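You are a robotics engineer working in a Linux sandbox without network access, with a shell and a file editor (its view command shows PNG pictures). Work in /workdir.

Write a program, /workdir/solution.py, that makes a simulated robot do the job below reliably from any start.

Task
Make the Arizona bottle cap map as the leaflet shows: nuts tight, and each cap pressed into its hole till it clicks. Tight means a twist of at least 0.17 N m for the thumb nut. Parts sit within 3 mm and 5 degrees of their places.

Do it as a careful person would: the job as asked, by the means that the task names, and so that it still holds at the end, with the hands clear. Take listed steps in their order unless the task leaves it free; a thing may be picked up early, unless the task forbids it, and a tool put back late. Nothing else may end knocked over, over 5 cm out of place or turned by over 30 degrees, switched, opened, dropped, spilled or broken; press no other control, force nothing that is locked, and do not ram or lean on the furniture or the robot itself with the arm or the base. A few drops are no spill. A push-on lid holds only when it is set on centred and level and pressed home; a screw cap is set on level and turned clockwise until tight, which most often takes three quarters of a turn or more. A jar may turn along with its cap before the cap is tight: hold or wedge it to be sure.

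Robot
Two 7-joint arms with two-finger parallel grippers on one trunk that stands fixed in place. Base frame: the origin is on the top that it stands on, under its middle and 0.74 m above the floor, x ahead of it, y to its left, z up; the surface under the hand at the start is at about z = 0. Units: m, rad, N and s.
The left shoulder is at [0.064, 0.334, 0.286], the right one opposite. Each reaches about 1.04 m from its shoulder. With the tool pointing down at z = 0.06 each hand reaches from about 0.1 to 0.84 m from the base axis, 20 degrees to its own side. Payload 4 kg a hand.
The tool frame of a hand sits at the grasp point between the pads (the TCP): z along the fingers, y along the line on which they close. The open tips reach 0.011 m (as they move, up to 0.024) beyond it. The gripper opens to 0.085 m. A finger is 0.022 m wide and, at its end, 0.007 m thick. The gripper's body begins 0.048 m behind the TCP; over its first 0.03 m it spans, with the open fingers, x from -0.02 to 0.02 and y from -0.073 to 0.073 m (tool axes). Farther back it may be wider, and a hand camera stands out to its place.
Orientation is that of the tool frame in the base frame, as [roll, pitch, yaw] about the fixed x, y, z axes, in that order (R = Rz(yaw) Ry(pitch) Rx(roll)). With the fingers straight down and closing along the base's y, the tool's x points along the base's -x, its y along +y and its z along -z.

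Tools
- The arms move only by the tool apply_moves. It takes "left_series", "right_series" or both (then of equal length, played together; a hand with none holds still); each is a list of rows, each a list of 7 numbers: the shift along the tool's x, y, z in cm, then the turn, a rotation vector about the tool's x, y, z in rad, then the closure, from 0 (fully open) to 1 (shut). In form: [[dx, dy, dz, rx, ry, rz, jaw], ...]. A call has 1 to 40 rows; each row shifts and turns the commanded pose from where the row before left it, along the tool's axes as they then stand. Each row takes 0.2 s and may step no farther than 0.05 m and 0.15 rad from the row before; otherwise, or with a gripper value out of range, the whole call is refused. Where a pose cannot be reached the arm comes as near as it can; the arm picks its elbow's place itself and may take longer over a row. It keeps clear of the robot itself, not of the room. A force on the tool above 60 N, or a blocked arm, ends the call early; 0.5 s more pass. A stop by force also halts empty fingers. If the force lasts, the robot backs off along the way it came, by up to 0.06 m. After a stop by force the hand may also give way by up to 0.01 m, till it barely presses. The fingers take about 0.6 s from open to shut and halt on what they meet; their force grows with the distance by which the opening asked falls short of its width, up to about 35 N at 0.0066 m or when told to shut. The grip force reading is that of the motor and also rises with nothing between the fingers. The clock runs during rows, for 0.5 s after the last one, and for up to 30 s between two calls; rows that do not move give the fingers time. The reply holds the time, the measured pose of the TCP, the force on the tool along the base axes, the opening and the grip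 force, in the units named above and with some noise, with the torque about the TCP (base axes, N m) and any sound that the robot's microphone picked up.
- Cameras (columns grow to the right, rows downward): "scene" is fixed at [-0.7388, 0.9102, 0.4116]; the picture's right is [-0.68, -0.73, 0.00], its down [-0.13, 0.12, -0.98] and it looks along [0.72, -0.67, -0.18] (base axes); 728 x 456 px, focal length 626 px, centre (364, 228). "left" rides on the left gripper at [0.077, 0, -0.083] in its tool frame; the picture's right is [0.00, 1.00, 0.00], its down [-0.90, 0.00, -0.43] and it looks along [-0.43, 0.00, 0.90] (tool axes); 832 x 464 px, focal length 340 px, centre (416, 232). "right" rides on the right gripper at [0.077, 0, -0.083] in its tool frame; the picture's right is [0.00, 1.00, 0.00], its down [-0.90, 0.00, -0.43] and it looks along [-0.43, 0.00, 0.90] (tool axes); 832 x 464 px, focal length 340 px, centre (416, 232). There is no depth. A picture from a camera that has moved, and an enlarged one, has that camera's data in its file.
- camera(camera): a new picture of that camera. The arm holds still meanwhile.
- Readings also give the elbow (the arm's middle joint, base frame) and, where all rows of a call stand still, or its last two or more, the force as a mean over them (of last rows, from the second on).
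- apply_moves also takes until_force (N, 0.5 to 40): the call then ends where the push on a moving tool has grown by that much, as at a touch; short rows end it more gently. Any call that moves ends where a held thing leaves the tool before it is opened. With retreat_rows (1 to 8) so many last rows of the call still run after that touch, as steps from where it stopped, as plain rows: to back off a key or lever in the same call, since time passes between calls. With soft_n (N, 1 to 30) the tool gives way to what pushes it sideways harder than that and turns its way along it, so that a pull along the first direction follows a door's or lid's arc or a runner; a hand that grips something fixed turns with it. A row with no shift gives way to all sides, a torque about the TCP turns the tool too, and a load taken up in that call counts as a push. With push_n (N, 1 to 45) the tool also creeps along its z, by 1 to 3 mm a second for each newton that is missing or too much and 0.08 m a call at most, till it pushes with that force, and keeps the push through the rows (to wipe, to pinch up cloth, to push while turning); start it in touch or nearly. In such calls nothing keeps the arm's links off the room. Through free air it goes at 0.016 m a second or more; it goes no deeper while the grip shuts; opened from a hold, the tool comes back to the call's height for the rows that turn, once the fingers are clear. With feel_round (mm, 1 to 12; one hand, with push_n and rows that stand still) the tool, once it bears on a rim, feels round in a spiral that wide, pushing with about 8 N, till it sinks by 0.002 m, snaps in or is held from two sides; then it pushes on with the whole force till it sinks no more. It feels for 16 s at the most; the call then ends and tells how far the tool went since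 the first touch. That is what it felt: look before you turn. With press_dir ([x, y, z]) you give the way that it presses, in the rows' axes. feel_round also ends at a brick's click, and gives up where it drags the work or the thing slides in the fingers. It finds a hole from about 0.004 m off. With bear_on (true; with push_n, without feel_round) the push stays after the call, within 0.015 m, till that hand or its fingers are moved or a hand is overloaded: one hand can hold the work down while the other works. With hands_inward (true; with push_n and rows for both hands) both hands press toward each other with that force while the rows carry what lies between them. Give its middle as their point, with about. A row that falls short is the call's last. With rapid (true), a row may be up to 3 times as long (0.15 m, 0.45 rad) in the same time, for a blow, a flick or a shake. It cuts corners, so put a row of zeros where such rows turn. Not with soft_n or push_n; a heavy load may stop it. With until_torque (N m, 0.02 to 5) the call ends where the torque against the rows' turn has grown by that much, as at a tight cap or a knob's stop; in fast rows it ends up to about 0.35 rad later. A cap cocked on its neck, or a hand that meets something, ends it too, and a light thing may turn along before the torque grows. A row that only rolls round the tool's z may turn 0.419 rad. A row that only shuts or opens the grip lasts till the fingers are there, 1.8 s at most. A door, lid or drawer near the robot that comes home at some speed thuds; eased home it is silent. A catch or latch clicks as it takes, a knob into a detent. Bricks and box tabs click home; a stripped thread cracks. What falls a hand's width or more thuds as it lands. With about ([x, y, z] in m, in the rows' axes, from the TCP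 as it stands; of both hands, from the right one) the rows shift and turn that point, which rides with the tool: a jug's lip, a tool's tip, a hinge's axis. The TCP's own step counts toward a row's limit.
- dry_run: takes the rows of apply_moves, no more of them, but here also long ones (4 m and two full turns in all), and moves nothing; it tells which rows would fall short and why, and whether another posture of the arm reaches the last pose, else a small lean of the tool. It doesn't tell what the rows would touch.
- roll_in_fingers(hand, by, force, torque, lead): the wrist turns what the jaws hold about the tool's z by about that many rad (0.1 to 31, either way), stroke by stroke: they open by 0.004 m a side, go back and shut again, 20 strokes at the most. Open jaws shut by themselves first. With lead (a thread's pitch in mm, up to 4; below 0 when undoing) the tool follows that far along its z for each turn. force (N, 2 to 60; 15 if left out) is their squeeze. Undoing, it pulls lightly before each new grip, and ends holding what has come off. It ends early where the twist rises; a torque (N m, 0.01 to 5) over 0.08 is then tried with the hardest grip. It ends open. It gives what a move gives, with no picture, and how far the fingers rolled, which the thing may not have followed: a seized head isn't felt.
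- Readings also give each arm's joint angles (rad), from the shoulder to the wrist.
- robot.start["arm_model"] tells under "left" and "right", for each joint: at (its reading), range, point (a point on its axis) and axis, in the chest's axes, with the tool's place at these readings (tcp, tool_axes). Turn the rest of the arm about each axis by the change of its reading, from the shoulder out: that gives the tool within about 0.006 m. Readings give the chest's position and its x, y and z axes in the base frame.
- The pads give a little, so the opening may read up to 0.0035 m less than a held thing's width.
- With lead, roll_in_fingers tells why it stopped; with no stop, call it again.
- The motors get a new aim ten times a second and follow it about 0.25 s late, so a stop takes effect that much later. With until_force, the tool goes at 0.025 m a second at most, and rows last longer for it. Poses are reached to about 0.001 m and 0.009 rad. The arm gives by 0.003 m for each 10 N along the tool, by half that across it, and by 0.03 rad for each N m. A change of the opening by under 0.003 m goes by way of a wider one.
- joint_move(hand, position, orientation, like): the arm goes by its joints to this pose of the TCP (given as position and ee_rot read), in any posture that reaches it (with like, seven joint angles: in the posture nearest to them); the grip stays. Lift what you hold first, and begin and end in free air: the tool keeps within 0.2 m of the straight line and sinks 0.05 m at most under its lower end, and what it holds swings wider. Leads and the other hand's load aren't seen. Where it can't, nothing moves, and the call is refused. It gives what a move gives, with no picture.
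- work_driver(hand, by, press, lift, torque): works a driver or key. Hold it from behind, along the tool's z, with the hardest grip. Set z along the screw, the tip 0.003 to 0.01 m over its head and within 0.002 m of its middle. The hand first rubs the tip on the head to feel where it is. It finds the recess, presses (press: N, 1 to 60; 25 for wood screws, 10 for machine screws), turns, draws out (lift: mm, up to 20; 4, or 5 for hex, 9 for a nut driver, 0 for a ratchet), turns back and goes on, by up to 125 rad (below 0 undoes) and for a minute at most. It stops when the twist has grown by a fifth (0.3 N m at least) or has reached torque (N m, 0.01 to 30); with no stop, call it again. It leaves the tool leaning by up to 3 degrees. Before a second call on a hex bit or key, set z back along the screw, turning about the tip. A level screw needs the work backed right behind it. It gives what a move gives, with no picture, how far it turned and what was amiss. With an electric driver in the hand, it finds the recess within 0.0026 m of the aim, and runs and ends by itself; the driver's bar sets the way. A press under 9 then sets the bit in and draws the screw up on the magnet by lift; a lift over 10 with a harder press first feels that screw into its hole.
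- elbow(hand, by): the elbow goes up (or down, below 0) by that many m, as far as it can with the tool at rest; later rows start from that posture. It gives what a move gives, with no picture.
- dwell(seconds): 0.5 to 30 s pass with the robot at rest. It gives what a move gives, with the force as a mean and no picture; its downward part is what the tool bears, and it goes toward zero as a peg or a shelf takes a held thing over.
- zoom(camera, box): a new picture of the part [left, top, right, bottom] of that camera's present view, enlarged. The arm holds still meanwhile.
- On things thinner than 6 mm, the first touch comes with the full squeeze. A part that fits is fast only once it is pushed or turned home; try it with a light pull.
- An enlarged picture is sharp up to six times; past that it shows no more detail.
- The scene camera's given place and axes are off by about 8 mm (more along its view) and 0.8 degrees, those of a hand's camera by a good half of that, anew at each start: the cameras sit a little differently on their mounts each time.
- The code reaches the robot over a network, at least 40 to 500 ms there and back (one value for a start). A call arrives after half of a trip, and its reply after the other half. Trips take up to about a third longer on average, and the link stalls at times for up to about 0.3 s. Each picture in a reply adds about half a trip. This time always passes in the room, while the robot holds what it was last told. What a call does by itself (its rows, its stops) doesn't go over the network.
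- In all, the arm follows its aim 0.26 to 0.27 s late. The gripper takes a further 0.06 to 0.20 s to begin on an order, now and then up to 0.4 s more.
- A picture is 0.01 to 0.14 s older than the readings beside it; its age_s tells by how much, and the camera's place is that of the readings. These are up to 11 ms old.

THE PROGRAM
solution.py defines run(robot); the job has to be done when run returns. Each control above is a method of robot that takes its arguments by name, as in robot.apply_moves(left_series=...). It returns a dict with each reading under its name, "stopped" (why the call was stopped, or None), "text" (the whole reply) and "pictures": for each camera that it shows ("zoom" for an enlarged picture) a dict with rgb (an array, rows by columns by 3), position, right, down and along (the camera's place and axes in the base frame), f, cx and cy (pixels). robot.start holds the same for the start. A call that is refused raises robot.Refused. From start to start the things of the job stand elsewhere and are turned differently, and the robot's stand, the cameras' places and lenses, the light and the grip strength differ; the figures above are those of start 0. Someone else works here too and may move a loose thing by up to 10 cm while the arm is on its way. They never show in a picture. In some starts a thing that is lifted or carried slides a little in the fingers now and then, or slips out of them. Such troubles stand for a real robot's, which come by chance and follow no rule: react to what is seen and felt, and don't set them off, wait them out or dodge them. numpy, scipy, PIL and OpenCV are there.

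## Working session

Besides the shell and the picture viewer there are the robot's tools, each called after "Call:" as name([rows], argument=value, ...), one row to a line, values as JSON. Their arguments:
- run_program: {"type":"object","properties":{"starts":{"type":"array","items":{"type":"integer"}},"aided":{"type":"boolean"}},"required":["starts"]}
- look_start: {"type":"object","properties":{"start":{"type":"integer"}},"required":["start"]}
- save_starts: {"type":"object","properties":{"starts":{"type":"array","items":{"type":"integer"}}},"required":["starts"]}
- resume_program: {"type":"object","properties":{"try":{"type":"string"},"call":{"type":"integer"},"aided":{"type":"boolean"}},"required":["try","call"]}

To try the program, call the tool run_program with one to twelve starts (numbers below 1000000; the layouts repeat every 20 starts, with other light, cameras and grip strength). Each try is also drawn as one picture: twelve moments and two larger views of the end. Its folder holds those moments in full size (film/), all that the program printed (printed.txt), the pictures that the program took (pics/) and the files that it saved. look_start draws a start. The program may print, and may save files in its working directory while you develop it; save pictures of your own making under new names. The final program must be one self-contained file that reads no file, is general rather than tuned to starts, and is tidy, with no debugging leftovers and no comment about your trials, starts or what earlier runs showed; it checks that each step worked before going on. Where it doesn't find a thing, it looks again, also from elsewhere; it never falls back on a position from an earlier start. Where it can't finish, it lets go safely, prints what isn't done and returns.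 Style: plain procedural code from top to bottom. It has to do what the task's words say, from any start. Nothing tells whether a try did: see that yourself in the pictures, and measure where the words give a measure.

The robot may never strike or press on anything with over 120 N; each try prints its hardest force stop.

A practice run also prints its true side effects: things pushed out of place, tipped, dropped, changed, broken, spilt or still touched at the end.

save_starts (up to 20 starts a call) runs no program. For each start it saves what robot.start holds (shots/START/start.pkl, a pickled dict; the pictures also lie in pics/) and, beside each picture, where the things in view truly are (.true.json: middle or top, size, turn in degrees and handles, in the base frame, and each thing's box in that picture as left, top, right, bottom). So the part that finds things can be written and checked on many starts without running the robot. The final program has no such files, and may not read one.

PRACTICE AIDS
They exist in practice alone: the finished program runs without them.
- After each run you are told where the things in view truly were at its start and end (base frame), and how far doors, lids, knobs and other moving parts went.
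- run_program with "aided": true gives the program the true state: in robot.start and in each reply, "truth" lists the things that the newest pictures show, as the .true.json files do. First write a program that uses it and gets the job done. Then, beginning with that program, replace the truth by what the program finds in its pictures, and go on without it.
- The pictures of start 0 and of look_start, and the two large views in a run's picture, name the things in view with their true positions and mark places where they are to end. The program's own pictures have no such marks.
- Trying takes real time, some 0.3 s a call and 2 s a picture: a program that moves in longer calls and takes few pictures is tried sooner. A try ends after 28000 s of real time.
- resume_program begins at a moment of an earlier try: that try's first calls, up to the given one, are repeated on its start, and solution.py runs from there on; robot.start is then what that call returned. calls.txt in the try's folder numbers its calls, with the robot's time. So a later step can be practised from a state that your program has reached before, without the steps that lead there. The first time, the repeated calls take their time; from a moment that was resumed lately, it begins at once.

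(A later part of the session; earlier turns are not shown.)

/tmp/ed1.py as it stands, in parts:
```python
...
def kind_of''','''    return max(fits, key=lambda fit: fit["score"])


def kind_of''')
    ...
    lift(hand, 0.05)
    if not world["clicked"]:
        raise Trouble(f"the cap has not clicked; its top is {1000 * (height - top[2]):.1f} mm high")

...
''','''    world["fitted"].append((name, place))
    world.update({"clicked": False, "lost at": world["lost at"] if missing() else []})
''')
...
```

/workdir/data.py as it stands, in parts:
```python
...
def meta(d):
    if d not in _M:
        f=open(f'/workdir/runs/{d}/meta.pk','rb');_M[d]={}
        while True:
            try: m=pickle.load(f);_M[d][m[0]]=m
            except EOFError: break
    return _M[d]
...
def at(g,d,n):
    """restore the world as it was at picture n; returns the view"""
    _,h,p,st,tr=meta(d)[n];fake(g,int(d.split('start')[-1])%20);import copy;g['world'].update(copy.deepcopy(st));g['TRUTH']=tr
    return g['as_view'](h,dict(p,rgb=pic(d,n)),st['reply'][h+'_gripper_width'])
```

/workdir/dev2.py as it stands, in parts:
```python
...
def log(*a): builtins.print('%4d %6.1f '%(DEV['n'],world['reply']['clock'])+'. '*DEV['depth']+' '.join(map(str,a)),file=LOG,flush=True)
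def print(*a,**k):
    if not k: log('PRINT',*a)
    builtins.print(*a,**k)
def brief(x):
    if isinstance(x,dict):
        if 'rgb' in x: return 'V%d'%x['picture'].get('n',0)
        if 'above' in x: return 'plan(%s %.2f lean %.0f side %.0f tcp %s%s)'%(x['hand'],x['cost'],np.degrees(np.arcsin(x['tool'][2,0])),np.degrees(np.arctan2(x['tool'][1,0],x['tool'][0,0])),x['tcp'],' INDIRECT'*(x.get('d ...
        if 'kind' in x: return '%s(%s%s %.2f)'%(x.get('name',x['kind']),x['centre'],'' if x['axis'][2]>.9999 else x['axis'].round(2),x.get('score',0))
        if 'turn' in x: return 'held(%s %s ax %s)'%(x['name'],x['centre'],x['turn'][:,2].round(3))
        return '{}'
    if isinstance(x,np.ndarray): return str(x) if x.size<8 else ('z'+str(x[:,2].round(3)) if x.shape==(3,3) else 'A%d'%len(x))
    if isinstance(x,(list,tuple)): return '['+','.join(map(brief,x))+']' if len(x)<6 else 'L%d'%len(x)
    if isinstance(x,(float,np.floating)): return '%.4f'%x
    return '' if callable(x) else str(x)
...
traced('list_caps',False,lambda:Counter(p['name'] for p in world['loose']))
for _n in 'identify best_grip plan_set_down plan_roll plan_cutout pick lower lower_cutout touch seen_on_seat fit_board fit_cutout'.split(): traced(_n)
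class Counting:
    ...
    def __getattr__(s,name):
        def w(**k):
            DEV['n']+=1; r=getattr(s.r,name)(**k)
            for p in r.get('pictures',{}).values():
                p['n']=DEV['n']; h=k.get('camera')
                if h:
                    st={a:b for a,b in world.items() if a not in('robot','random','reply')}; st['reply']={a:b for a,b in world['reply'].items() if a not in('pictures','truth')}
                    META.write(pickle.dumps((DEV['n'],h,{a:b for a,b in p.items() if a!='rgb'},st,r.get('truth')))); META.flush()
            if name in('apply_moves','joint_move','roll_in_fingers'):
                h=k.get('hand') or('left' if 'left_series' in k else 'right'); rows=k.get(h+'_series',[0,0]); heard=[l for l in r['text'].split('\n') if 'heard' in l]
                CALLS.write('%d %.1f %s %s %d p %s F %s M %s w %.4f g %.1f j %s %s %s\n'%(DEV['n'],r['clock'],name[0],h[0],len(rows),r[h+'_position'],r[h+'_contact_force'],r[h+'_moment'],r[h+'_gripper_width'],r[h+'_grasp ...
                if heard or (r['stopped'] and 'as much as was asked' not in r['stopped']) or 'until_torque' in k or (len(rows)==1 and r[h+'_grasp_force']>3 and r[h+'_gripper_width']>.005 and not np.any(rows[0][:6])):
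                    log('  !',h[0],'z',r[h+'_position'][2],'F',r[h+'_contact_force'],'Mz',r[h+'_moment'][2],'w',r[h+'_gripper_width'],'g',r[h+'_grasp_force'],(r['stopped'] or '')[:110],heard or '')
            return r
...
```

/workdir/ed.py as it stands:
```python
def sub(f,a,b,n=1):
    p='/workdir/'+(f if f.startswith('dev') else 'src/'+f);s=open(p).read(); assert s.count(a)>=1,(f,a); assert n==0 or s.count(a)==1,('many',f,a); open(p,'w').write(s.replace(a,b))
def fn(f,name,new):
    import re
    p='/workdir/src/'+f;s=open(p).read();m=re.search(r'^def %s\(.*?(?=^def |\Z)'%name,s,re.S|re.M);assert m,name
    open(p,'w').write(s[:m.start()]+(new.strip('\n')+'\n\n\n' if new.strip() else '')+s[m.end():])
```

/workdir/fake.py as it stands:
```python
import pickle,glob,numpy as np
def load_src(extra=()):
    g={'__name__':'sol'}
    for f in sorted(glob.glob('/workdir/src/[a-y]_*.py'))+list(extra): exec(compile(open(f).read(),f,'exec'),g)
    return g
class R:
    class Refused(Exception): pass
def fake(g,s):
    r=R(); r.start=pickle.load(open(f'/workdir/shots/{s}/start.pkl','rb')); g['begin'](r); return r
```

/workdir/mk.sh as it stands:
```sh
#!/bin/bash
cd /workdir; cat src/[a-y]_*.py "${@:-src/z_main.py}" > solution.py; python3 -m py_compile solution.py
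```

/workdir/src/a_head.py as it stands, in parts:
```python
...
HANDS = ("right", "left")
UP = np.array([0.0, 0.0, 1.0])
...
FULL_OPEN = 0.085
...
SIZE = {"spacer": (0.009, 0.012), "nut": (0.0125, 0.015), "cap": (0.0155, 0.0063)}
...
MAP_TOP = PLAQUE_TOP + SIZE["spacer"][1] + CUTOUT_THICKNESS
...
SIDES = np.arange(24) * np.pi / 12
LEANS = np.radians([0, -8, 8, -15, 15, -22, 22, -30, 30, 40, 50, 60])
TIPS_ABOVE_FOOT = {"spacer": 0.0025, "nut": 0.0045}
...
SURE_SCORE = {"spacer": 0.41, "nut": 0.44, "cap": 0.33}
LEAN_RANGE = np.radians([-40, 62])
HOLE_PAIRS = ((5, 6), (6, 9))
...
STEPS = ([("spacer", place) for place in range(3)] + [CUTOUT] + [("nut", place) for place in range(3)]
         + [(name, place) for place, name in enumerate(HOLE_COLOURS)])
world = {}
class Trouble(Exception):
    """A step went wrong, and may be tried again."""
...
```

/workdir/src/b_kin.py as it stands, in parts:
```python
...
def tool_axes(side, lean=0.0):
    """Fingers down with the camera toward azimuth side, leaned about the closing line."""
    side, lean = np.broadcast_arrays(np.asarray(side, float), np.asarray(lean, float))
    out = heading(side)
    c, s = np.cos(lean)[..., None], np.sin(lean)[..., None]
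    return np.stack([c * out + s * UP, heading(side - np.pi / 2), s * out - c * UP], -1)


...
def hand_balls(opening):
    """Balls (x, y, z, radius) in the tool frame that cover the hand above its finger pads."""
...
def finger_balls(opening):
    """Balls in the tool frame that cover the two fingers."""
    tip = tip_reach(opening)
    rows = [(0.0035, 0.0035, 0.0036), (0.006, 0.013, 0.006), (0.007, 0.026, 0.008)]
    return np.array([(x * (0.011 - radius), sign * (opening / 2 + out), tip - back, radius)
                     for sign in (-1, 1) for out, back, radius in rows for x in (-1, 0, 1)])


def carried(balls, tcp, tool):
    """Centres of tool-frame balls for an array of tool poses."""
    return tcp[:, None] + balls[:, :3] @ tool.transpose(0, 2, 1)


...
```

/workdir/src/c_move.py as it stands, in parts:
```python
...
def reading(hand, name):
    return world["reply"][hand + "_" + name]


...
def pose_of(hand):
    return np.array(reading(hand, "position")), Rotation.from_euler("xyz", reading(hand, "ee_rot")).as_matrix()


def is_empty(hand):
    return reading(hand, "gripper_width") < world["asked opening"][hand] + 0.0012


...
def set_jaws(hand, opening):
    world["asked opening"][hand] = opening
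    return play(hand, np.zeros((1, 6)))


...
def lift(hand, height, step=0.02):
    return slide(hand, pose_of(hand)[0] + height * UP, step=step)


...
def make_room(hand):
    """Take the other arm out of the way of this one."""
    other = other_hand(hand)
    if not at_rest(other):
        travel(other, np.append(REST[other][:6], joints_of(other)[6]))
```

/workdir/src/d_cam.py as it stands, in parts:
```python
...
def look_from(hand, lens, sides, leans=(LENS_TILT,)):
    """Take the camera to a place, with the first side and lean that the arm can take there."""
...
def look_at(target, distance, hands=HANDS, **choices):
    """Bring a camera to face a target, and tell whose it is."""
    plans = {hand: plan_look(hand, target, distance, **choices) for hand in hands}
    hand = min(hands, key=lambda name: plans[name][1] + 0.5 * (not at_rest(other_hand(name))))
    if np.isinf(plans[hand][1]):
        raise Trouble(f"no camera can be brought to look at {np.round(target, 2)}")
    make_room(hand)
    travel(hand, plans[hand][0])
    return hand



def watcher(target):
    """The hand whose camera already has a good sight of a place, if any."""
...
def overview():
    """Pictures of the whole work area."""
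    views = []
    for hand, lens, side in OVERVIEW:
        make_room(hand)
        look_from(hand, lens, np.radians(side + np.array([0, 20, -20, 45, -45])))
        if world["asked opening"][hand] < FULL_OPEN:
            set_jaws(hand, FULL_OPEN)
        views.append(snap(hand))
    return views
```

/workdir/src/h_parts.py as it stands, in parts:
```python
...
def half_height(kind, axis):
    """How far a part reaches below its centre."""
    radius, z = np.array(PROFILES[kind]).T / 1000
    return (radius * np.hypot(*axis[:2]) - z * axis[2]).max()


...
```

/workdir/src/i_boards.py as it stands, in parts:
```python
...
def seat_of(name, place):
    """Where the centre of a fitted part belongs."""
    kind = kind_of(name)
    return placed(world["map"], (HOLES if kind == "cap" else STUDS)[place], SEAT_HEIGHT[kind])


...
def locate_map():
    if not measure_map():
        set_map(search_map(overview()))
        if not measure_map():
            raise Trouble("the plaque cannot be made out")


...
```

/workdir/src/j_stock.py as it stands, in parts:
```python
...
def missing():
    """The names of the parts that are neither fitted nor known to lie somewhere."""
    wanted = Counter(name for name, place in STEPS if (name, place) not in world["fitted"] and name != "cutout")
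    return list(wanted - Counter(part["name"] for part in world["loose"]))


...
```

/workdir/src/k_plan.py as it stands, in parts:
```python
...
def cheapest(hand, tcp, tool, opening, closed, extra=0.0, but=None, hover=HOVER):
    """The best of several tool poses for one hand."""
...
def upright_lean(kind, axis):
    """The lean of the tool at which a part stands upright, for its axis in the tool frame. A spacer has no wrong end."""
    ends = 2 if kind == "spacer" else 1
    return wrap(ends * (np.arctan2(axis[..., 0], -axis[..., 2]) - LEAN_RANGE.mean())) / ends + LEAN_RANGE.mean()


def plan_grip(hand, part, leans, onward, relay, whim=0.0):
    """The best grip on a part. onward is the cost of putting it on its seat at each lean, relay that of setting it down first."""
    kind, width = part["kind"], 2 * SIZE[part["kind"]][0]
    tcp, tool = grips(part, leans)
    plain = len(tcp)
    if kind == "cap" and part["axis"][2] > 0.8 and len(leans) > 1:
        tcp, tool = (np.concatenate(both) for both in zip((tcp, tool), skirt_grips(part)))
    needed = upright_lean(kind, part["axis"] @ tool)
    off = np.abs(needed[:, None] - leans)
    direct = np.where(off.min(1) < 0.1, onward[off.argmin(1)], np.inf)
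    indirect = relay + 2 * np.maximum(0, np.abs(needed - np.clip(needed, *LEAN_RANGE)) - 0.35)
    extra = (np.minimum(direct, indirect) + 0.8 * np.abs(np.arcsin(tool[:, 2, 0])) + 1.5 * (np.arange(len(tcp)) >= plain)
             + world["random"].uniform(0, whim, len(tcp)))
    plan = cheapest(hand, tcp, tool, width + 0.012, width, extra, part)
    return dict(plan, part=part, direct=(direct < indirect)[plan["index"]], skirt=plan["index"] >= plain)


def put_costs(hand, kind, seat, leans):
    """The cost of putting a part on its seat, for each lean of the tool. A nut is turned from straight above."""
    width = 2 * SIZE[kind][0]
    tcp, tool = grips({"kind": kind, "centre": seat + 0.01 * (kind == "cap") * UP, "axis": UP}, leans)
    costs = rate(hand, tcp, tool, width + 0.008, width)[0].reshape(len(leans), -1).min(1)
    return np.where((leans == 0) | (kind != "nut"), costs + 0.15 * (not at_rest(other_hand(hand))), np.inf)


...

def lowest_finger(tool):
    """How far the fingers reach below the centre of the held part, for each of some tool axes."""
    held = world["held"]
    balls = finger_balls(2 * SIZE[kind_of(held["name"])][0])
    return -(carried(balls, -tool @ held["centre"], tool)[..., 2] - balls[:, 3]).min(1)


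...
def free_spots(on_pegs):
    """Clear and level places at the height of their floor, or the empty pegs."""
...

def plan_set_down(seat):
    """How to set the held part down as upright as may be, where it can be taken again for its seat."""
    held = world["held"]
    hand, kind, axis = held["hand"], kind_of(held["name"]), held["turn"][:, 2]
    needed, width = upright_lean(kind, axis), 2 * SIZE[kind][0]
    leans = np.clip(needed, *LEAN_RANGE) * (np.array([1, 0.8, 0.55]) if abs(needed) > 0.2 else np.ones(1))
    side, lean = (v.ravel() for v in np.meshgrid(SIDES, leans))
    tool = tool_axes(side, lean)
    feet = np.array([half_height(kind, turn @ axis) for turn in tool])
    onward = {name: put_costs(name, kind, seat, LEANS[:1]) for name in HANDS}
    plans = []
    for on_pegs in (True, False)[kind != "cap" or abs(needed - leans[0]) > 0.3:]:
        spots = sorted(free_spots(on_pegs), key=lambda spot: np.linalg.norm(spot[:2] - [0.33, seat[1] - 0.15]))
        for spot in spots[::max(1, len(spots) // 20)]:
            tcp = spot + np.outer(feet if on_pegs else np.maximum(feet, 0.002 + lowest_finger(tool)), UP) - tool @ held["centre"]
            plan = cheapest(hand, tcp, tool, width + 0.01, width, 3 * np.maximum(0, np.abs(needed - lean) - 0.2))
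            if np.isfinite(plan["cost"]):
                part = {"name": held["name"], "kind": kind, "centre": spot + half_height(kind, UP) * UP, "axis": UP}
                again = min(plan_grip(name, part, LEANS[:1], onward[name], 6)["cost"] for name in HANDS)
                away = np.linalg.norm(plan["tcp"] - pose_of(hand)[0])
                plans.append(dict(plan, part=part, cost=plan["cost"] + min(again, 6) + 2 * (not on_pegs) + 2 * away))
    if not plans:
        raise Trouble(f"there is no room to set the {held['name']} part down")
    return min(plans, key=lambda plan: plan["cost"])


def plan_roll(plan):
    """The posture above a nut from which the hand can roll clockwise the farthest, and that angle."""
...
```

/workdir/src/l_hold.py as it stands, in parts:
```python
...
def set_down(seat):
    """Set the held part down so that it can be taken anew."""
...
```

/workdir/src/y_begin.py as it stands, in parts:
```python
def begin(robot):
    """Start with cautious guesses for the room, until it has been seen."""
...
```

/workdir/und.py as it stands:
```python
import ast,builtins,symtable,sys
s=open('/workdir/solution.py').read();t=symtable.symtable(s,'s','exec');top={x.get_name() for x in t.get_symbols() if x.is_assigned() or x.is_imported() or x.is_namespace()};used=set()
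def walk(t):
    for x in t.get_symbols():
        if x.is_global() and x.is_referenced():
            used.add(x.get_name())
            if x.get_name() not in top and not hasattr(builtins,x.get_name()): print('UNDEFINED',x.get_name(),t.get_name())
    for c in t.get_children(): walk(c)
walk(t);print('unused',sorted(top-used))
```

```bash
cd /workdir && sed -i "s#'src/#'#g" /tmp/ed1.py && python3 - <<'EOF'
s=open('/tmp/ed1.py').read()
s=s.replace('''    world.update({"clicked": False, "lost at": world["lost at"] if missing() else []})''','''    world.update({"clicked": False, "lost at": []})''')
s=s.replace('''    if not world["clicked"]:
        raise Trouble(f"the cap has not clicked; its top is {1000 * (height - top[2]):.1f} mm high")''','''    if not world["clicked"] and not top[2] - 0.0015 < height < top[2] - 0.0002:
        raise Trouble("the cap does not go home in its hole")''')
open('/tmp/ed1.py','w').write(s)
EOF
PYTHONPATH=. python3 /tmp/ed1.py && ./mk.sh && python3 und.py; cat data.py; cat idchk.py
```

```text
unused ['run']
from fake import *
import json,cv2
np.set_printoptions(precision=4,suppress=True,linewidth=170)
def rdir(s): return f'/workdir/runs/{"010" if s<10 else "011"}_start{s}'
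def views(g,s,d=None,pat='sv*.pkl'):
    return [g['as_view'](**pickle.load(open(f,'rb'))) for f in sorted(glob.glob((d or rdir(s))+'/'+pat))]
def truth(s):
    seen={}
    for f in glob.glob(f'/workdir/shots/{s}/pics/*.true.json'):
        for t in json.load(open(f))['things']: seen[(t['name'],tuple(t['centre']))]=t
    T=list(seen.values())
    extra={0:[(0.052,-0.069,0.006),(0.065,-0.139,0.006)],16:[(0.215,-0.274,0.006)]}.get(s,[])
    return T+[dict(name='spacer',centre=list(c),yaw=0,tilt=0) for c in extra]
def save(name,im): cv2.imwrite('/workdir/v/'+name,np.clip(im,0,255).astype(np.uint8)[...,::-1] if im.ndim==3 else np.clip(im,0,255).astype(np.uint8))
def grid(ims,cols):
    H=max(i.shape[0] for i in ims);W=max(i.shape[1] for i in ims)
    ims=[np.pad(i if i.ndim==3 else np.dstack([i]*3),((0,H-i.shape[0]+2),(0,W-i.shape[1]+2),(0,0))) for i in ims]
    while len(ims)%cols: ims.append(np.zeros_like(ims[0]))
    return np.vstack([np.hstack(ims[i:i+cols]) for i in range(0,len(ims),cols)])
def ortho(g,v,x0,x1,y0,y1,res,z):
    X,Y=np.meshgrid(np.arange(x1,x0,-res),np.arange(y1,y0,-res),indexing='ij')
    uv=(g['project'](v,np.stack([X,Y,np.full_like(X,z)],-1))-0.5).astype(np.float32)
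    return cv2.remap(v['rgb'],uv[...,0],uv[...,1],cv2.INTER_LINEAR)
def ready(g,s):
    fake(g,s); g['world']['mount'].update(pickle.load(open('/workdir/mounts.pkl','rb'))[s]); return views(g,s)
def scene(g,s):
    fake(g,s); g['world'].update(pickle.load(open('/workdir/scenes.pkl','rb'))[s]); return views(g,s)
def run_world(g,d):
    s=int(d.split('start')[-1]); fake(g,s); g['world'].update(pickle.load(open(d+'/W.pk','rb'))); return s
def V1(g,d,n): return g['as_view'](**pickle.load(open(f'{d}/{n}.pkl','rb')))
def draw(g,v,outline,c,R,im=None,col=(0,255,0)):
    im=np.ascontiguousarray(v['rgb'].clip(0,255).astype(np.uint8)) if im is None else im
    P,_=outline((v['at']-c)@R)
    for u in g['project'](v,c+P@R.T)-0.5: cv2.circle(im,tuple(int(x) for x in np.round(np.clip(u,-9999,9999)*16)),16,col,-1,cv2.LINE_AA,4)
    return im
_M={}
def meta(d):
    if d not in _M:
        f=open(f'/workdir/runs/{d}/meta.pk','rb');_M[d]={}
        while True:
            try: m=pickle.load(f);_M[d][m[0]]=m
            except EOFError: break
    return _M[d]
def pic(d,n):
    fs=sorted((f for f in glob.glob(f'/workdir/runs/{d}/pics/*.png') if '/000_' not in f),key=lambda f:int(f.split('/')[-1].split('_')[0]))
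    assert len(fs)==len(meta(d)),(len(fs),len(meta(d)))
    return cv2.imread(fs[sorted(meta(d)).index(n)])[...,::-1].copy()
def at(g,d,n):
    """restore the world as it was at picture n; returns the view"""
    _,h,p,st,tr=meta(d)[n];fake(g,int(d.split('start')[-1])%20);import copy;g['world'].update(copy.deepcopy(st));g['TRUTH']=tr
    return g['as_view'](h,dict(p,rgb=pic(d,n)),st['reply'][h+'_gripper_width'])
import re,sys
from data import *
for d in sorted(x.split('/')[-1] for r in sys.argv[1:] for x in glob.glob(f'runs/{r}_*')):
    M=meta(d);seen=set();o=[]
    for l in open(f'runs/{d}/log.txt'):
        m=re.search(r'identify V(\d+) .*-> (\w+)\(\[([^]]*)\](\[[^]]*\])? ([\d.]+)\)',l)
        if not m: continue
        n,name,c,ax,sc=int(m[1]),m[2],np.array(m[3].split(),float),m[4],float(m[5])
        if name not in('spacer','nut') and not ax: continue
        T=[t for t in (M[n][4] or []) if name in t['name']]
        e=min([np.linalg.norm(np.array(t['centre'])-c) for t in T]+[9])
        k=(name,*c.round(2),round(sc,1))
        if k not in seen: seen.add(k); o.append('%s%s%d:%.2f%s'%(name[0],'L' if ax else '',n,sc,'' if e<.0025 else '(!%.0f)'%(e*1000)))
    print(d,*o)
```

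```bash
cd /workdir && grep -n "seen_on_seat" runs/026_start3/log.txt | cut -c1-140 | head -12; grep -n "fit_nut\|fit_cap\|find_stud" runs/026_start3/log.txt | cut -c1-100 | head -14; cat > t21.py <<'EOF'
from data import *
import re,time
g=load_src();W=g['world']
d='026_start3';M=meta(d)
L=open(f'runs/{d}/log.txt').read()
for m in re.finditer(r'^ *(\d+) .*= seen_on_seat (\w+) (\w+) (\d+)',L,re.M):
    n=int(m[1])
    if n in M:
        v=at(g,d,n);p=g['seen_on_seat'](v,m[3],int(m[4]));print(n,m[3],m[4],p and (round(p['score'],2),(p['centre']-g['seat_of'](m[3],int(m[4]))).round(4)))
# bare studs in the survey
for n in sorted(M)[:60]:
    st=M[n][3]
    if 'map' in st and not st['fitted'] and M[n][2]['f']>900:
        v=at(g,d,n)
        for k in range(3):
            s=g['seat_of']('spacer',k)
            if g['in_sight'](v,s+0.01*g['heading'](g['SIDES'])).all():
                print('bare',n,k,round(g['fit_part']([v],'spacer',s,g['UP'])['score'],2))
def tryplan(n,name,place):
    at(g,d,n);W['random']=np.random.default_rng(0);W['held']=None;t=time.time()
    seat=g['seat_of'](name,place);p=g['best_grip'](name,seat,0);part=p['part'];hand=p['hand']
    print(name,hand,round(p['cost'],2),p['direct'],p['skirt'],np.degrees(g['lean_of'](p['tool'])).round())
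    c=(part['centre']-p['tcp'])@p['tool'];T=p['tool'].T@g['with_axis'](part['axis'])
    W['held']=dict(hand=hand,name=name,centre=c,turn=T,balls=[(*c,.017)]);g['forget'](part)
    q=g['plan_put'](seat);print('  put',round(q['cost'],2),q['tcp'])
    q=g['plan_above'](g['kind_of'](name),seat);print('  above',q['hand'],round(q['cost'],2),q['tcp'],g['plan_roll'](q))
    q=g['plan_set_down'](seat);print('  down',round(q['cost'],2),q['tcp'],round(time.time()-t,1))
ns=sorted(M)
tryplan([n for n in ns if M[n][3]['loose'] and len(M[n][3]['loose'])>=19][0],'spacer',0)
tryplan([n for n in ns if ('cutout',0) in M[n][3]['fitted']][0],'nut',1)
tryplan([n for n in ns if len(M[n][3]['fitted'])==7][0],'red',2)
EOF
python3 t21.py
```

```text
43: 106  219.4 . = seen_on_seat left spacer 0 -> spacer([0.4437 0.1626 0.026 ] 0.45) 
52: 136  265.9 . = seen_on_seat right spacer 2 -> spacer([0.2385 0.1097 0.026 ] 0.44) 
61: 163  305.8 . = seen_on_seat right spacer 1 -> spacer([0.4269 0.0245 0.026 ] 0.39) 
197: 485  898.5 . = seen_on_seat left red 5 -> cap([0.3504 0.1571 0.039 ] 0.65) 
208: 522  945.5 . = seen_on_seat left red 2 -> cap([0.3957 0.1521 0.039 ] 0.62) 
40:  93  200.3 . = find_stud left 0 -> None [ 0.3362  0.1195 -1.6964]
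49: 123  247.3 . = find_stud right 2 -> None [ 0.3358  0.1196 -1.6964]
58: 150  286.8 . = find_stud right 1 -> None [ 0.3357  0.1195 -1.6964]
75: 199  363.2 > fit_nut nut 0
82: 217  384.8 . = find_stud left 0 -> None [ 0.3361  0.1195 -1.6942]
113: 284  521.2 > fit_nut nut 2
120: 303  553.8 . = find_stud right 2 -> None [ 0.336   0.1202 -1.6927]
151: 367  684.5 > fit_nut nut 1
158: 388  715.6 . = find_stud left 1 -> None [ 0.3366  0.1188 -1.6907]
189: 455  861.8 > fit_cap red 5
200: 492  909.2 > fit_cap red 2
211: 529  956.3 > fit_cap yellow 0
221: 547  980.2 > fit_cap yellow 0
306: 773 1227.6 > fit_cap yellow 0
106 spacer 0 (np.float64(0.45), array([ 0.0003,  0.0001, -0.    ]))
136 spacer 2 (np.float64(0.44), array([ 0.0007, -0.0002, -0.    ]))
163 spacer 1 (np.float64(0.39), array([ 0.0014, -0.0002, -0.    ]))
485 red 5 (np.float64(0.65), array([ 0.0008, -0.0006, -0.    ]))
522 red 2 (np.float64(0.62), array([-0.0008,  0.0001, -0.    ]))
bare 49 0 0.15
bare 51 1 0.08
bare 53 2 0.1
bare 93 0 0.16
bare 98 0 0.11
bare 106 0 0.45
spacer left 0.25 True False 0.0
  put 0.23 [0.4432 0.1662 0.0468]
  above left 0.17 [0.4432 0.1662 0.0483] (array([ 0.4008,  0.5147,  0.    ,  1.8973,  0.0002,  0.7296, -1.8   ]), 3.6)
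  down 2.52 [0.395  0.08   0.0468] 4.5
nut left 0.13 True False 0.0
  put 0.03 [0.4256 0.0247 0.0664]
  above left 0.03 [0.4256 0.0247 0.0674] (array([ 0.6931,  0.587 ,  0.    ,  1.6703,  0.0002,  0.8843, -1.8   ]), 3.6)
  down 2.16 [ 0.2    -0.085   0.0284] 3.8
red left 0.01 True False 0.0
  put 0.06 [0.3964 0.1519 0.0636]
  above left 0.06 [0.3964 0.1519 0.0645] (array([ 0.4835,  0.4225,  0.    ,  1.9958,  0.0002,  0.7233, -1.8   ]), 3.6)Traceback (most recent call last):
  File "/workdir/t21.py", line 31, in <module>
    tryplan([n for n in ns if len(M[n][3]['fitted'])==7][0],'red',2)
    ~~~~~~~^^^^^^^^^^^^^^^^^^^^^^^^^^^^^^^^^^^^^^^^^^^^^^^^^^^^^^^^^
  File "/workdir/t21.py", line 27, in tryplan
    q=g['plan_set_down'](seat);print('  down',round(q['cost'],2),q['tcp'],round(time.time()-t,1))
  File "/workdir/src/k_plan.py", line 162, in plan_set_down
    for on_pegs in (True, False)[kind != "cap" or abs(needed - leans[0]) > 0.3:]:
                   ~~~~~~~~~~~~~^^^^^^^^^^^^^^^^^^^^^^^^^^^^^^^^^^^^^^^^^^^^^^^^
TypeError: slice indices must be integers or None or have an __index__ method
```

```bash
cd /workdir && cat > /tmp/ed2.py <<'EOF'
from ed import *
sub('a_head.py','LEANS = np.radians([0, -8, 8, -15, 15, -22, 22, -30, 30, 40, 50, 60])','LEANS = np.radians([0, -8, 8, -15, 15, -22, 22, -30, 30, -40, 40, 50, 60])')
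sub('a_head.py','LEAN_RANGE = np.radians([-40, 62])','LEAN_RANGE = np.radians([-60, 74])')
sub('k_plan.py','''    indirect = relay + 2 * np.maximum(0, np.abs(needed - np.clip(needed, *LEAN_RANGE)) - 0.35)
''','''    indirect = relay + tilt_cost(needed - np.clip(needed, *LEAN_RANGE))
''')
sub('k_plan.py','''def plan_grip(''','''def tilt_cost(tilt):
    """The cost of letting go of a part at a tilt; from beyond the last bound it would not fall upright."""
    return 2 * np.maximum(0, np.abs(tilt) - 0.2) + 5 * (np.abs(tilt) > 1.17)


def plan_grip(''')
fn('k_plan.py','lowest_finger','''def lowest_of_hand(tool):
    """How far the hand reaches below the centre of the held part, for each of some tool axes."""
    held = world["held"]
    width = 2 * SIZE[kind_of(held["name"])][0]
    balls = np.vstack([finger_balls(width), hand_balls(width)])
    return -(carried(balls, -tool @ held["centre"], tool)[..., 2] - balls[:, 3]).min(1)
''')
sub('k_plan.py','lowest_finger(tool)','lowest_of_hand(tool)',0)
fn('k_plan.py','plan_set_down','''def plan_set_down(seat):
    """How to set the held part down as upright as may be, where it can be taken again for its seat."""
    held = world["held"]
    hand, kind, axis = held["hand"], kind_of(held["name"]), held["turn"][:, 2]
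    needed, width = upright_lean(kind, axis), 2 * SIZE[kind][0]
    leans = np.clip(needed, *LEAN_RANGE) * (np.array([1, 0.9, 0.75, 0.55]) if abs(needed) > 0.4 else np.ones(1))
    side, lean = (v.ravel() for v in np.meshgrid(SIDES, leans))
    tool = tool_axes(side, lean)
    feet = np.array([half_height(kind, turn @ axis) for turn in tool])
    clear = np.maximum(feet, 0.002 + lowest_of_hand(tool))
    onward = {name: put_costs(name, kind, seat, LEANS[:1]) for name in HANDS}
    plans = []
    for on_pegs in (True, False) if kind == "cap" and abs(needed) < 0.7 else (False,):
        heights = feet if on_pegs else clear
        spots = sorted(free_spots(on_pegs), key=lambda spot: np.linalg.norm(spot[:2] - [0.33, seat[1] - 0.15]))
        for spot in spots[::max(1, len(spots) // 20)]:
            tcp = spot + np.outer(heights, UP) - tool @ held["centre"]
            plan = cheapest(hand, tcp, tool, width + 0.01, width, tilt_cost(needed - lean) + 60 * (heights - feet))
            if np.isfinite(plan["cost"]):
                part = {"name": held["name"], "kind": kind, "centre": spot + half_height(kind, UP) * UP, "axis": UP}
                again = min(plan_grip(name, dict(part, centre=spot + 0.01 * UP), LEANS[:1], onward[name], 6)["cost"] for name in HANDS)
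                away = np.linalg.norm(plan["tcp"] - pose_of(hand)[0])
                plans.append(dict(plan, part=part, cost=plan["cost"] + min(again, 6) + 2 * (not on_pegs) + 2 * away))
    if not plans:
        raise Trouble(f"there is no room to set the {held['name']} part down")
    return min(plans, key=lambda plan: plan["cost"])
''')
EOF
PYTHONPATH=. python3 /tmp/ed2.py && ./mk.sh && python3 und.py; cat > t22.py <<'EOF'
from data import *
import re,time
g=load_src();W=g['world'];UP=g['UP']
d='026_start3';M=meta(d);ns=sorted(M)
n=[n for n in ns if len(M[n][3]['fitted'])==7][0]
def tryplan(name,xy,axis,place=2):
    at(g,d,n);W['random']=np.random.default_rng(0);W['held']=None;t=time.time();kind=g['kind_of'](name);axis=np.array(axis,float)
    c=np.array([*xy,0.]);c[2]=g['support'](c)+g['half_height'](kind,axis)
    W['loose']=[p for p in W['loose'] if p['name']!=name]+[dict(name=name,kind=kind,centre=c,axis=axis)]
    seat=g['seat_of'](name,place);p=g['best_grip'](name,seat,0);part=p['part'];hand=p['hand']
    print(name,c,axis,hand,round(p['cost'],2),'direct' if p['direct'] else '','skirt' if p['skirt'] else '','lean',np.degrees(g['lean_of'](p['tool'])).round(),round(time.time()-t,1),end=' | ')
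    if np.isinf(p['cost']): print(); return
    c=(part['centre']-p['tcp'])@p['tool'];T=p['tool'].T@g['with_axis'](part['axis'])
    W['held']=dict(hand=hand,name=name,centre=c,turn=T,balls=[(*c,.017)]);g['forget'](part)
    if p['direct']: q=g['plan_put'](seat);print('put',round(q['cost'],2),q['tcp'])
    else:
        q=g['plan_set_down'](seat);print('down',round(q['cost'],2),(q['tcp']+q['tool']@c),'lean',np.degrees(g['lean_of'](q['tool'])).round(),'tilt',np.degrees(np.arccos((q['tool']@T)[2,2])).round(),round(time.time()-t,1))
at(g,d,n);print({k:v[0] for k,v in W['blocks'].items()},W['leaflet'])
for xy in ((.3,-.05),(.18,0.),(.42,-.06),(.33,.1),(.3,-.22),(.17,.2),(.25,.3)):
    tryplan('white',xy,(0,0,-1))
    tryplan('white',xy,(0,0,1))
tryplan('nut',(.3,-.05),(0,0,-1));tryplan('nut',(.3,-.05),(1,0,0));tryplan('nut',(.3,-.05),(0,1,0))
EOF
python3 t22.py
```

```text
unused ['run']
{'tray': array([ 0.384, -0.204,  0.   ]), 'rest': array([ 0.33  ,  0.429 , -1.3614]), 'plaque': array([ 0.3306,  0.1178, -1.6888]), 'cutout': array([ 0.3363,  0.1187, -1.6888])} (array([ 0.5424,  0.118 , -0.0175]), 0.215)
white [ 0.3    -0.05    0.0031] [ 0.  0. -1.] right inf   lean 0.0 0.7 | 
white [ 0.3    -0.05    0.0031] [0. 0. 1.] right inf direct  lean 0.0 0.7 | 
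white [0.18   0.     0.0031] [ 0.  0. -1.] left 6.25   lean -40.0 0.9 | down 7.02 [ 0.2    -0.25    0.0371] lean 74.0 tilt 66.0 7.8
white [0.18   0.     0.0031] [0. 0. 1.] right 2.26 direct skirt lean -23.0 0.9 | put 0.15 [0.3963 0.1521 0.0649]
white [ 0.42   -0.06    0.0131] [ 0.  0. -1.] left 5.75   lean -40.0 1.0 | down 7.02 [ 0.2    -0.25    0.0371] lean 74.0 tilt 66.0 7.9
white [ 0.42   -0.06    0.0131] [0. 0. 1.] left 1.98 direct skirt lean 23.0 0.8 | put 0.13 [0.3964 0.1516 0.0649]
white [0.33   0.1    0.0411] [ 0.  0. -1.] left 5.57   lean -40.0 1.2 | down 7.02 [ 0.2    -0.25    0.0371] lean 74.0 tilt 66.0 8.1
white [0.33   0.1    0.0411] [0. 0. 1.] left 1.92 direct skirt lean -23.0 0.9 | put 0.09 [0.3967 0.1518 0.0649]
white [ 0.3    -0.22    0.0131] [ 0.  0. -1.] right 5.69   lean -40.0 1.1 | down 7.6 [ 0.2    -0.25    0.0371] lean 74.0 tilt 66.0 8.0
white [ 0.3    -0.22    0.0131] [0. 0. 1.] left 1.95 direct skirt lean -23.0 0.9 | put 0.09 [0.3967 0.1518 0.0649]
white [0.17   0.2    0.0031] [ 0.  0. -1.] right 5.91   lean -40.0 1.2 | down 7.6 [ 0.2    -0.25    0.0371] lean 74.0 tilt 66.0 7.9
white [0.17   0.2    0.0031] [0. 0. 1.] right 2.21 direct skirt lean -23.0 0.9 | put 0.15 [0.3963 0.1521 0.0649]
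white [0.25   0.3    0.0031] [ 0.  0. -1.] right inf   lean 0.0 0.7 | 
white [0.25   0.3    0.0031] [0. 0. 1.] right inf direct  lean 0.0 0.7 | 
nut [ 0.3    -0.05    0.0075] [ 0.  0. -1.] right inf   lean 0.0 0.4 | 
nut [ 0.3    -0.05    0.0124] [1. 0. 0.] right inf   lean 0.0 0.1 | 
nut [ 0.3    -0.05    0.0124] [0. 1. 0.] right inf   lean 0.0 0.2 | 
```

```bash
cd /workdir && cat > src/z_main.py <<'EOF'
# ---------------------------------------------------------------- the job

def back_off(seat):
    """After trouble: raise the hands from the work, and set down a part that is still held."""
    for hand in HANDS:
        if pose_of(hand)[0][2] < 0.1:
            if not world["held"] and not is_empty(hand):
                set_jaws(hand, min(reading(hand, "gripper_width") + 0.008, FULL_OPEN))
            lift(hand, 0.05)
    if world["held"] and world["held"]["name"] != "cutout":
        set_down(seat)


def attempt(label, step, *arguments, recover=None, tries=10):
    """Do a step; where it goes wrong, recover and try anew."""
    for count in range(tries):
        try:
            if count and recover:
                recover()
            return step(*arguments)
        except Missing:
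            raise
        except Trouble as trouble:
            print(f"{label}: {trouble}")
    raise Trouble(f"{label} went wrong too often")


def assemble():
    """The leaflet's steps in their order; within one, the places farthest from the tray come first."""
    steps = {"spacer": fit_spacer, "cutout": fit_cutout_on_studs, "nut": fit_nut}
    for group in (("spacer",), ("cutout",), ("nut",), ("white", "red", "yellow"), ("blue",)):
        for name, place in sorted((step for step in STEPS if step[0] in group), key=lambda step: -seat_of(*step)[1]):
            attempt(f"{name} {place + 1}", steps.get(name, fit_cap), name, place,
                    recover=lambda: (back_off(seat_of(name, place)), locate_map()))


def withdraw():
    """Leave both hands empty and clear of the work."""
    back_off(np.array([0.33, 0.0, MAP_TOP]))
    for hand in HANDS:
        make_room(hand)


def run(robot):
    begin(robot)
    try:
        attempt("survey", survey, tries=3)
        assemble()
    except Trouble as trouble:
        print("Stopped:", trouble)
    try:
        attempt("withdrawing", withdraw, tries=3)
    except Trouble as trouble:
        print("Stopped:", trouble)
    left = [f"{name} {place + 1}" for name, place in STEPS if (name, place) not in world["fitted"]]
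    print("Not done: " + ", ".join(left) if left else "The map is finished.")
EOF
cat > /tmp/ed3.py <<'EOF'
from ed import *
sub('dev2.py',"DEV['n']+=1; r=getattr","if world.get('reply',{}).get('clock',0)>DEV.get('cap',2500): raise RuntimeError('dev time cap')\n            DEV['n']+=1; r=getattr")
sub('dev2.py',"touch seen_on_seat","touch seen_on_seat plan_put")
sub('dev2.py',"' INDIRECT'*(x.get('direct') is False))","' INDIRECT'*(not x.get('direct',True))+' SKIRT'*bool(x.get('skirt')))")
sub('d_cam.py','''        look_from(hand, lens, np.radians(side''','''        look_from(hand, lens + world["random"].uniform(-0.012, 0.012, 3), np.radians(side''')
sub('d_cam.py','''    return hand



def watcher''','''    return hand


def watcher''')
EOF
PYTHONPATH=. python3 /tmp/ed3.py && ./mk.sh src/z_main.py dev2.py && python3 und.py
```

```text
unused ['copy', 'functools']
```

Call:
run_program(starts=[0,5,12,17], aided=true)

```text
start 0: the program ran to its end; ended at 1581 s after 996 calls; force stops 0; side effects: none; picture: runs/031_start0/film.png
truly, at the start (base frame, m): map plaque middle [0.27, 0.045, 0.024], turned -88.0 degrees; plywood state cutout middle [0.258, 0.322, 0.041], turned -85.0 degrees; spacer middle [0.559, -0.294, 0.006], turned -152.0 degrees; thumb nut middle [0.296, -0.475, 0.008], turned -18.0 degrees; thumb nut middle [0.435, -0.383, 0.008], turned 80.0 degrees; thumb nut middle [0.456, -0.202, 0.008], turned 150.0 degrees; yellow bottle cap middle [0.379, -0.193, 0.021], turned 0.0 degrees; red bottle cap middle [0.379, -0.131, 0.021], turned 0.0 degrees; yellow bottle cap middle [0.379, -0.255, 0.021], turned 0.0 degrees; red bottle cap middle [0.251, -0.255, 0.021], turned 0.0 degrees; red bottle cap middle [0.315,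 -0.255, 0.021], turned 0.0 degrees; white bottle cap middle [0.251, -0.131, 0.021], turned 0.0 degrees; red bottle cap middle [0.315, -0.317, 0.021], turned 0.0 degrees; blue bottle cap middle [0.315, -0.193, 0.021], turned 0.0 degrees; blue bottle cap middle [0.379, -0.379, 0.021], turned 0.0 degrees; blue bottle cap middle [0.379, -0.317, 0.021], turned 0.0 degrees
truly, at the end (base frame, m): map plaque middle [0.272, 0.044, 0.024], turned -87.0 degrees; plywood state cutout middle [0.276, 0.044, 0.035], turned -87.0 degrees; thumb nut middle [0.381, -0.033, 0.045], turned 56.0 degrees; thumb nut middle [0.375, 0.106, 0.045], turned -138.0 degrees; thumb nut middle [0.182, 0.018, 0.045], turned -139.0 degrees; yellow bottle cap middle [0.372, 0.062, 0.039], turned 60.0 degrees; yellow bottle cap middle [0.375, 0.009, 0.039], turned 45.0 degrees; red bottle cap middle [0.33, 0.087, 0.039], turned 16.0 degrees; yellow bottle cap middle [0.333, 0.033, 0.039], turned -15.0 degrees; red bottle cap middle [0.283, 0.084, 0.039], turned 63.0 degrees; red bottle cap middle [0.335, -0.02, 0.039], turned 76.0 degrees; white bottle cap middle [0.286, 0.031, 0.039], turned 20.0 degrees; red bottle cap middle [0.288, -0.022, 0.039], turned 19.0 degrees; blue bottle cap middle [0.241, 0.029, 0.039], turned -16.0 degrees; blue bottle cap middle [0.243, -0.025, 0.039], turned 111.0 degrees; blue bottle cap middle [0.194, -0.029, 0.039], turned 16.0 degrees
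nut 1: the nut does not go onto its stud
red 6: the cap does not lie in its hole
red 6: the cap does not lie in its hole
red 6: the cap does not lie in its hole
red 6: the cap does not lie in its hole
The map is finished.

start 5: the program ran to its end; ended at 2500 s after 1054 calls; force stops 0; side effects: map nut is still touched; picture: runs/031_start5/film.png
truly, at the start (base frame, m): map plaque middle [0.325, 0.113, 0.024], turned -91.0 degrees; plywood state cutout middle [0.329, 0.378, 0.041], turned -85.0 degrees; spacer middle [0.262, -0.401, 0.006], turned -81.0 degrees; spacer middle [0.313, -0.27, 0.016], turned 101.0 degrees; spacer middle [0.586, -0.182, 0.006], turned -130.0 degrees; thumb nut middle [0.253, -0.132, 0.018], turned 137.0 degrees; thumb nut middle [0.153, -0.101, 0.008], turned -142.0 degrees; thumb nut middle [0.522, -0.298, 0.008], turned 142.0 degrees; yellow bottle cap middle [0.429, -0.143, 0.021], turned 0.0 degrees; yellow bottle cap middle [0.365, -0.329, 0.021], turned 0.0 degrees; red bottle cap middle [0.429, -0.081, 0.021], turned 0.0 degrees; yellow bottle cap middle [0.429, -0.205, 0.021], turned 0.0 degrees; red bottle cap middle [0.301, -0.205, 0.021], turned 0.0 degrees; red bottle cap middle [0.365, -0.205, 0.021], turned 0.0 degrees; white bottle cap middle [0.301, -0.081, 0.021], turned 0.0 degrees; red bottle cap middle [0.365, -0.267, 0.021], turned 0.0 degrees
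truly, at the end (base frame, m): map plaque middle [0.323, 0.13, 0.024], turned -94.0 degrees; plywood state cutout middle [0.327, 0.13, 0.035], turned -94.0 degrees; thumb nut middle [0.432, 0.179, 0.045], turned -175.0 degrees; thumb nut middle [0.153, -0.101, 0.008], turned -142.0 degrees; thumb nut middle [0.522, -0.298, 0.008], turned 142.0 degrees; yellow bottle cap middle [0.429, -0.143, 0.021], turned 0.0 degrees; yellow bottle cap middle [0.365, -0.329, 0.021], turned 0.0 degrees; red bottle cap middle [0.429, -0.081, 0.021], turned 0.0 degrees; yellow bottle cap middle [0.429, -0.205, 0.021], turned 0.0 degrees; red bottle cap middle [0.301, -0.205, 0.021], turned 0.0 degrees; red bottle cap middle [0.365, -0.205, 0.021], turned 0.0 degrees; white bottle cap middle [0.301, -0.081, 0.021], turned 0.0 degrees; red bottle cap middle [0.365, -0.267, 0.021], turned 0.0 degrees; blue bottle cap middle [0.365, -0.143, 0.021], turned 0.0 degrees; blue bottle cap middle [0.429, -0.329, 0.021], turned 0.0 degrees; blue bottle cap middle [0.429, -0.267, 0.021], turned 0.0 degrees
nut 1: the nut is not screwed down
nut 1: the nut is not screwed down
nut 1: the nut is not screwed down
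nut 1: the nut is not screwed down
nut 1: the nut is not screwed down
nut 1: the nut is not screwed down
nut 1: the nut is not screwed down
nut 1: the nut is not screwed down
nut 1: the nut is not screwed down
ngle / count]] * count, **options)
  File "solution.py", line 344, in play
    return call("apply_moves", **{hand + "_series": rows}, **options)
  File "solution.py", line 328, in call
    reply = world["reply"] = getattr(world["robot"], control)(**arguments)
                             ~~~~~~~~~~~~~~~~~~~~~~~~~~~~~~~~^^^^^^^^^^^^^
  File "solution.py", line 1982, in w
    if world.get('reply',{}).get('clock',0)>DEV.get('cap',2500): raise RuntimeError('dev time cap')
                                                                 ^^^^^^^^^^^^^^^^^^^^^^^^^^^^^^^^^^
RuntimeError: dev time cap

start 12: the program ran to its end; ended at 2501 s after 1655 calls; force stops 0; side effects: map cap is still touched; map cap is still touched; picture: runs/031_start12/film.png
truly, at the start (base frame, m): map plaque middle [0.315, 0.001, 0.024], turned -96.0 degrees; plywood state cutout middle [0.287, 0.309, 0.041], turned -101.0 degrees; spacer middle [0.408, -0.535, 0.006], turned -34.0 degrees; spacer middle [0.274, -0.501, 0.006], turned 157.0 degrees; spacer middle [0.159, -0.33, 0.006], turned -145.0 degrees; thumb nut middle [0.515, -0.308, 0.008], turned -172.0 degrees; thumb nut middle [0.138, -0.252, 0.008], turned 126.0 degrees; thumb nut middle [0.192, -0.326, 0.012], turned -88.0 degrees; yellow bottle cap middle [0.429, -0.243, 0.021], turned 0.0 degrees; yellow bottle cap middle [0.365, -0.429, 0.021], turned 0.0 degrees; red bottle cap middle [0.429, -0.181, 0.021], turned 0.0 degrees; yellow bottle cap middle [0.429, -0.305, 0.021], turned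 0.0 degrees; red bottle cap middle [0.301, -0.305, 0.021], turned 0.0 degrees; red bottle cap middle [0.365, -0.305, 0.021], turned 0.0 degrees; white bottle cap middle [0.301, -0.181, 0.021], turned 0.0 degrees; red bottle cap middle [0.365, -0.367, 0.021], turned 0.0 degrees
truly, at the end (base frame, m): map plaque middle [0.315, 0.001, 0.024], turned -96.0 degrees; plywood state cutout middle [0.32, 0.002, 0.035], turned -96.0 degrees; spacer middle [0.411, -0.093, 0.026], turned -112.0 degrees; thumb nut middle [0.427, 0.046, 0.045], turned -126.0 degrees; thumb nut middle [0.223, -0.01, 0.045], turned -179.0 degrees; thumb nut middle [0.412, -0.092, 0.045], turned 152.0 degrees; yellow bottle cap middle [0.418, 0.004, 0.039], turned -59.0 degrees; yellow bottle cap middle [0.403, 0.028, 0.046], turned -31.0 degrees; red bottle cap middle [0.334, 0.041, 0.039], turned 45.0 degrees; yellow bottle cap middle [0.43, 0.018, 0.042], turned 70.0 degrees; red bottle cap middle [0.38, 0.035, 0.039], turned -14.0 degrees; red bottle cap middle [0.365, -0.305, 0.021], turned 0.0 degrees; white bottle cap middle [0.301, -0.181, 0.021], turned 0.0 degrees; red bottle cap middle [0.365, -0.367, 0.021], turned 0.0 degrees; blue bottle cap middle [0.365, -0.243, 0.021], turned 0.0 degrees; blue bottle cap middle [0.429, -0.429, 0.021], turned 0.0 degrees
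yellow 1: the cap does not lie in its hole
yellow 1: the cap does not go home in its hole
yellow 1: the cap does not lie in its hole
yellow 1: no yellow part could be picked up
yellow 1: no yellow part could be picked up
eturn play(hand, steps, **options)
  File "solution.py", line 344, in play
    return call("apply_moves", **{hand + "_series": rows}, **options)
  File "solution.py", line 328, in call
    reply = world["reply"] = getattr(world["robot"], control)(**arguments)
                             ~~~~~~~~~~~~~~~~~~~~~~~~~~~~~~~~^^^^^^^^^^^^^
  File "solution.py", line 1982, in w
    if world.get('reply',{}).get('clock',0)>DEV.get('cap',2500): raise RuntimeError('dev time cap')
                                                                 ^^^^^^^^^^^^^^^^^^^^^^^^^^^^^^^^^^
RuntimeError: dev time cap

start 17: the program ran to its end; ended at 379 s after 201 calls; force stops 0; side effects: none; picture: runs/031_start17/film.png
truly, at the start (base frame, m): map plaque middle [0.35, 0.073, 0.024], turned 98.0 degrees; plywood state cutout middle [0.383, 0.333, 0.041], turned -90.0 degrees; spacer middle [0.267, -0.195, 0.016], turned -149.0 degrees; spacer middle [0.195, -0.13, 0.006], turned -71.0 degrees; spacer middle [0.243, -0.366, 0.008], turned 92.0 degrees; thumb nut middle [0.245, -0.272, 0.008], turned 118.0 degrees; thumb nut middle [0.36, -0.473, 0.008], turned -45.0 degrees; thumb nut middle [0.272, -0.125, 0.018], turned 33.0 degrees; yellow bottle cap middle [0.479, -0.193, 0.021], turned 0.0 degrees; yellow bottle cap middle [0.415, -0.379, 0.021], turned 0.0 degrees; red bottle cap middle [0.479, -0.131, 0.021], turned 0.0 degrees; yellow bottle cap middle [0.479, -0.255, 0.021], turned 0.0 degrees; red bottle cap middle [0.351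, -0.255, 0.021], turned 0.0 degrees; red bottle cap middle [0.415, -0.255, 0.021], turned 0.0 degrees; white bottle cap middle [0.351, -0.131, 0.021], turned 0.0 degrees; red bottle cap middle [0.415, -0.317, 0.021], turned 0.0 degrees
truly, at the end (base frame, m): map plaque middle [0.35, 0.073, 0.024], turned 98.0 degrees; plywood state cutout middle [0.383, 0.333, 0.041], turned -90.0 degrees; spacer middle [0.234, 0.14, 0.026], turned -170.0 degrees; spacer middle [0.438, 0.106, 0.026], turned 6.0 degrees; spacer middle [0.336, 0.003, 0.026], turned -82.0 degrees; thumb nut middle [0.36, -0.473, 0.008], turned -45.0 degrees; yellow bottle cap middle [0.479, -0.193, 0.021], turned 0.0 degrees; yellow bottle cap middle [0.415, -0.379, 0.021], turned 0.0 degrees; red bottle cap middle [0.479, -0.131, 0.021], turned 0.0 degrees; yellow bottle cap middle [0.479, -0.255, 0.021], turned 0.0 degrees; red bottle cap middle [0.351, -0.255, 0.021], turned 0.0 degrees; red bottle cap middle [0.415, -0.255, 0.021], turned 0.0 degrees; red bottle cap middle [0.415, -0.317, 0.021], turned 0.0 degrees; blue bottle cap middle [0.415, -0.193, 0.021], turned 0.0 degrees; blue bottle cap middle [0.479, -0.379, 0.021], turned 0.0 degrees; blue bottle cap middle [0.479, -0.317, 0.021], turned 0.0 degrees
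spacer 1: joint_move was refused: it found no way there; nothing moved
spacer 1: joint_move was refused: it found no way there; nothing moved
spacer 1: joint_move was refused: it found no way there; nothing moved
spacer 1: joint_move was refused: it found no way there; nothing moved
spacer 1: joint_move was refused: it found no way there; nothing moved
spacer 1: joint_move was refused: it found no way there; nothing moved
spacer 1: joint_move was refused: it found no way there; nothing moved
spacer 1: joint_move was refused: it found no way there; nothing moved
spacer 1: joint_move was refused: it found no way there; nothing moved
spacer 1: joint_move was refused: it found no way there; nothing moved
Stopped: spacer 1 went wrong too often
Not done: spacer 1, cutout 1, nut 1, nut 2, nut 3, yellow 1, yellow 2, red 3, yellow 4, red 5, red 6, white 7, red 8, blue 9, blue 10, blue 11, blue 12, blue 13
```

```bash
cd /workdir; cat lv.sh; for s in 0 5 12 17; do tail -1 runs/031_start$s/log.txt; done; grep -n "PRINT" runs/031_start0/log.txt
```

```text
#!/bin/bash
# lv.sh dir from to : log lines by call number, without the roll strokes
awk -v a=${2:-0} -v b=${3:-99999} '$1>=a && $1<=b' /workdir/runs/$1/log.txt | grep -v '\. \.   ! .* g [0-9]\+\.[0-9]  $' | sed 's/  */ /g; s/\[ /[/g; s/ \]/]/g; s/ \. \./ ../; s/\b0\.\([0-9]\)/.\1/g' | cut -c1-${W:-190}
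 996 1580.5 END real 2300 cpu 51
1054 2500.3 END real 3441 cpu 33
1655 2500.9 END real 3445 cpu 164
 201  379.0 END real 499 cpu 89
77: 207  392.4 PRINT nut 1: the nut does not go onto its stud
220: 531  975.4 PRINT red 6: the cap does not lie in its hole
228: 539  981.7 PRINT red 6: the cap does not lie in its hole
236: 546  987.3 PRINT red 6: the cap does not lie in its hole
244: 553  993.0 PRINT red 6: the cap does not lie in its hole
391: 996 1580.5 PRINT The map is finished.
```

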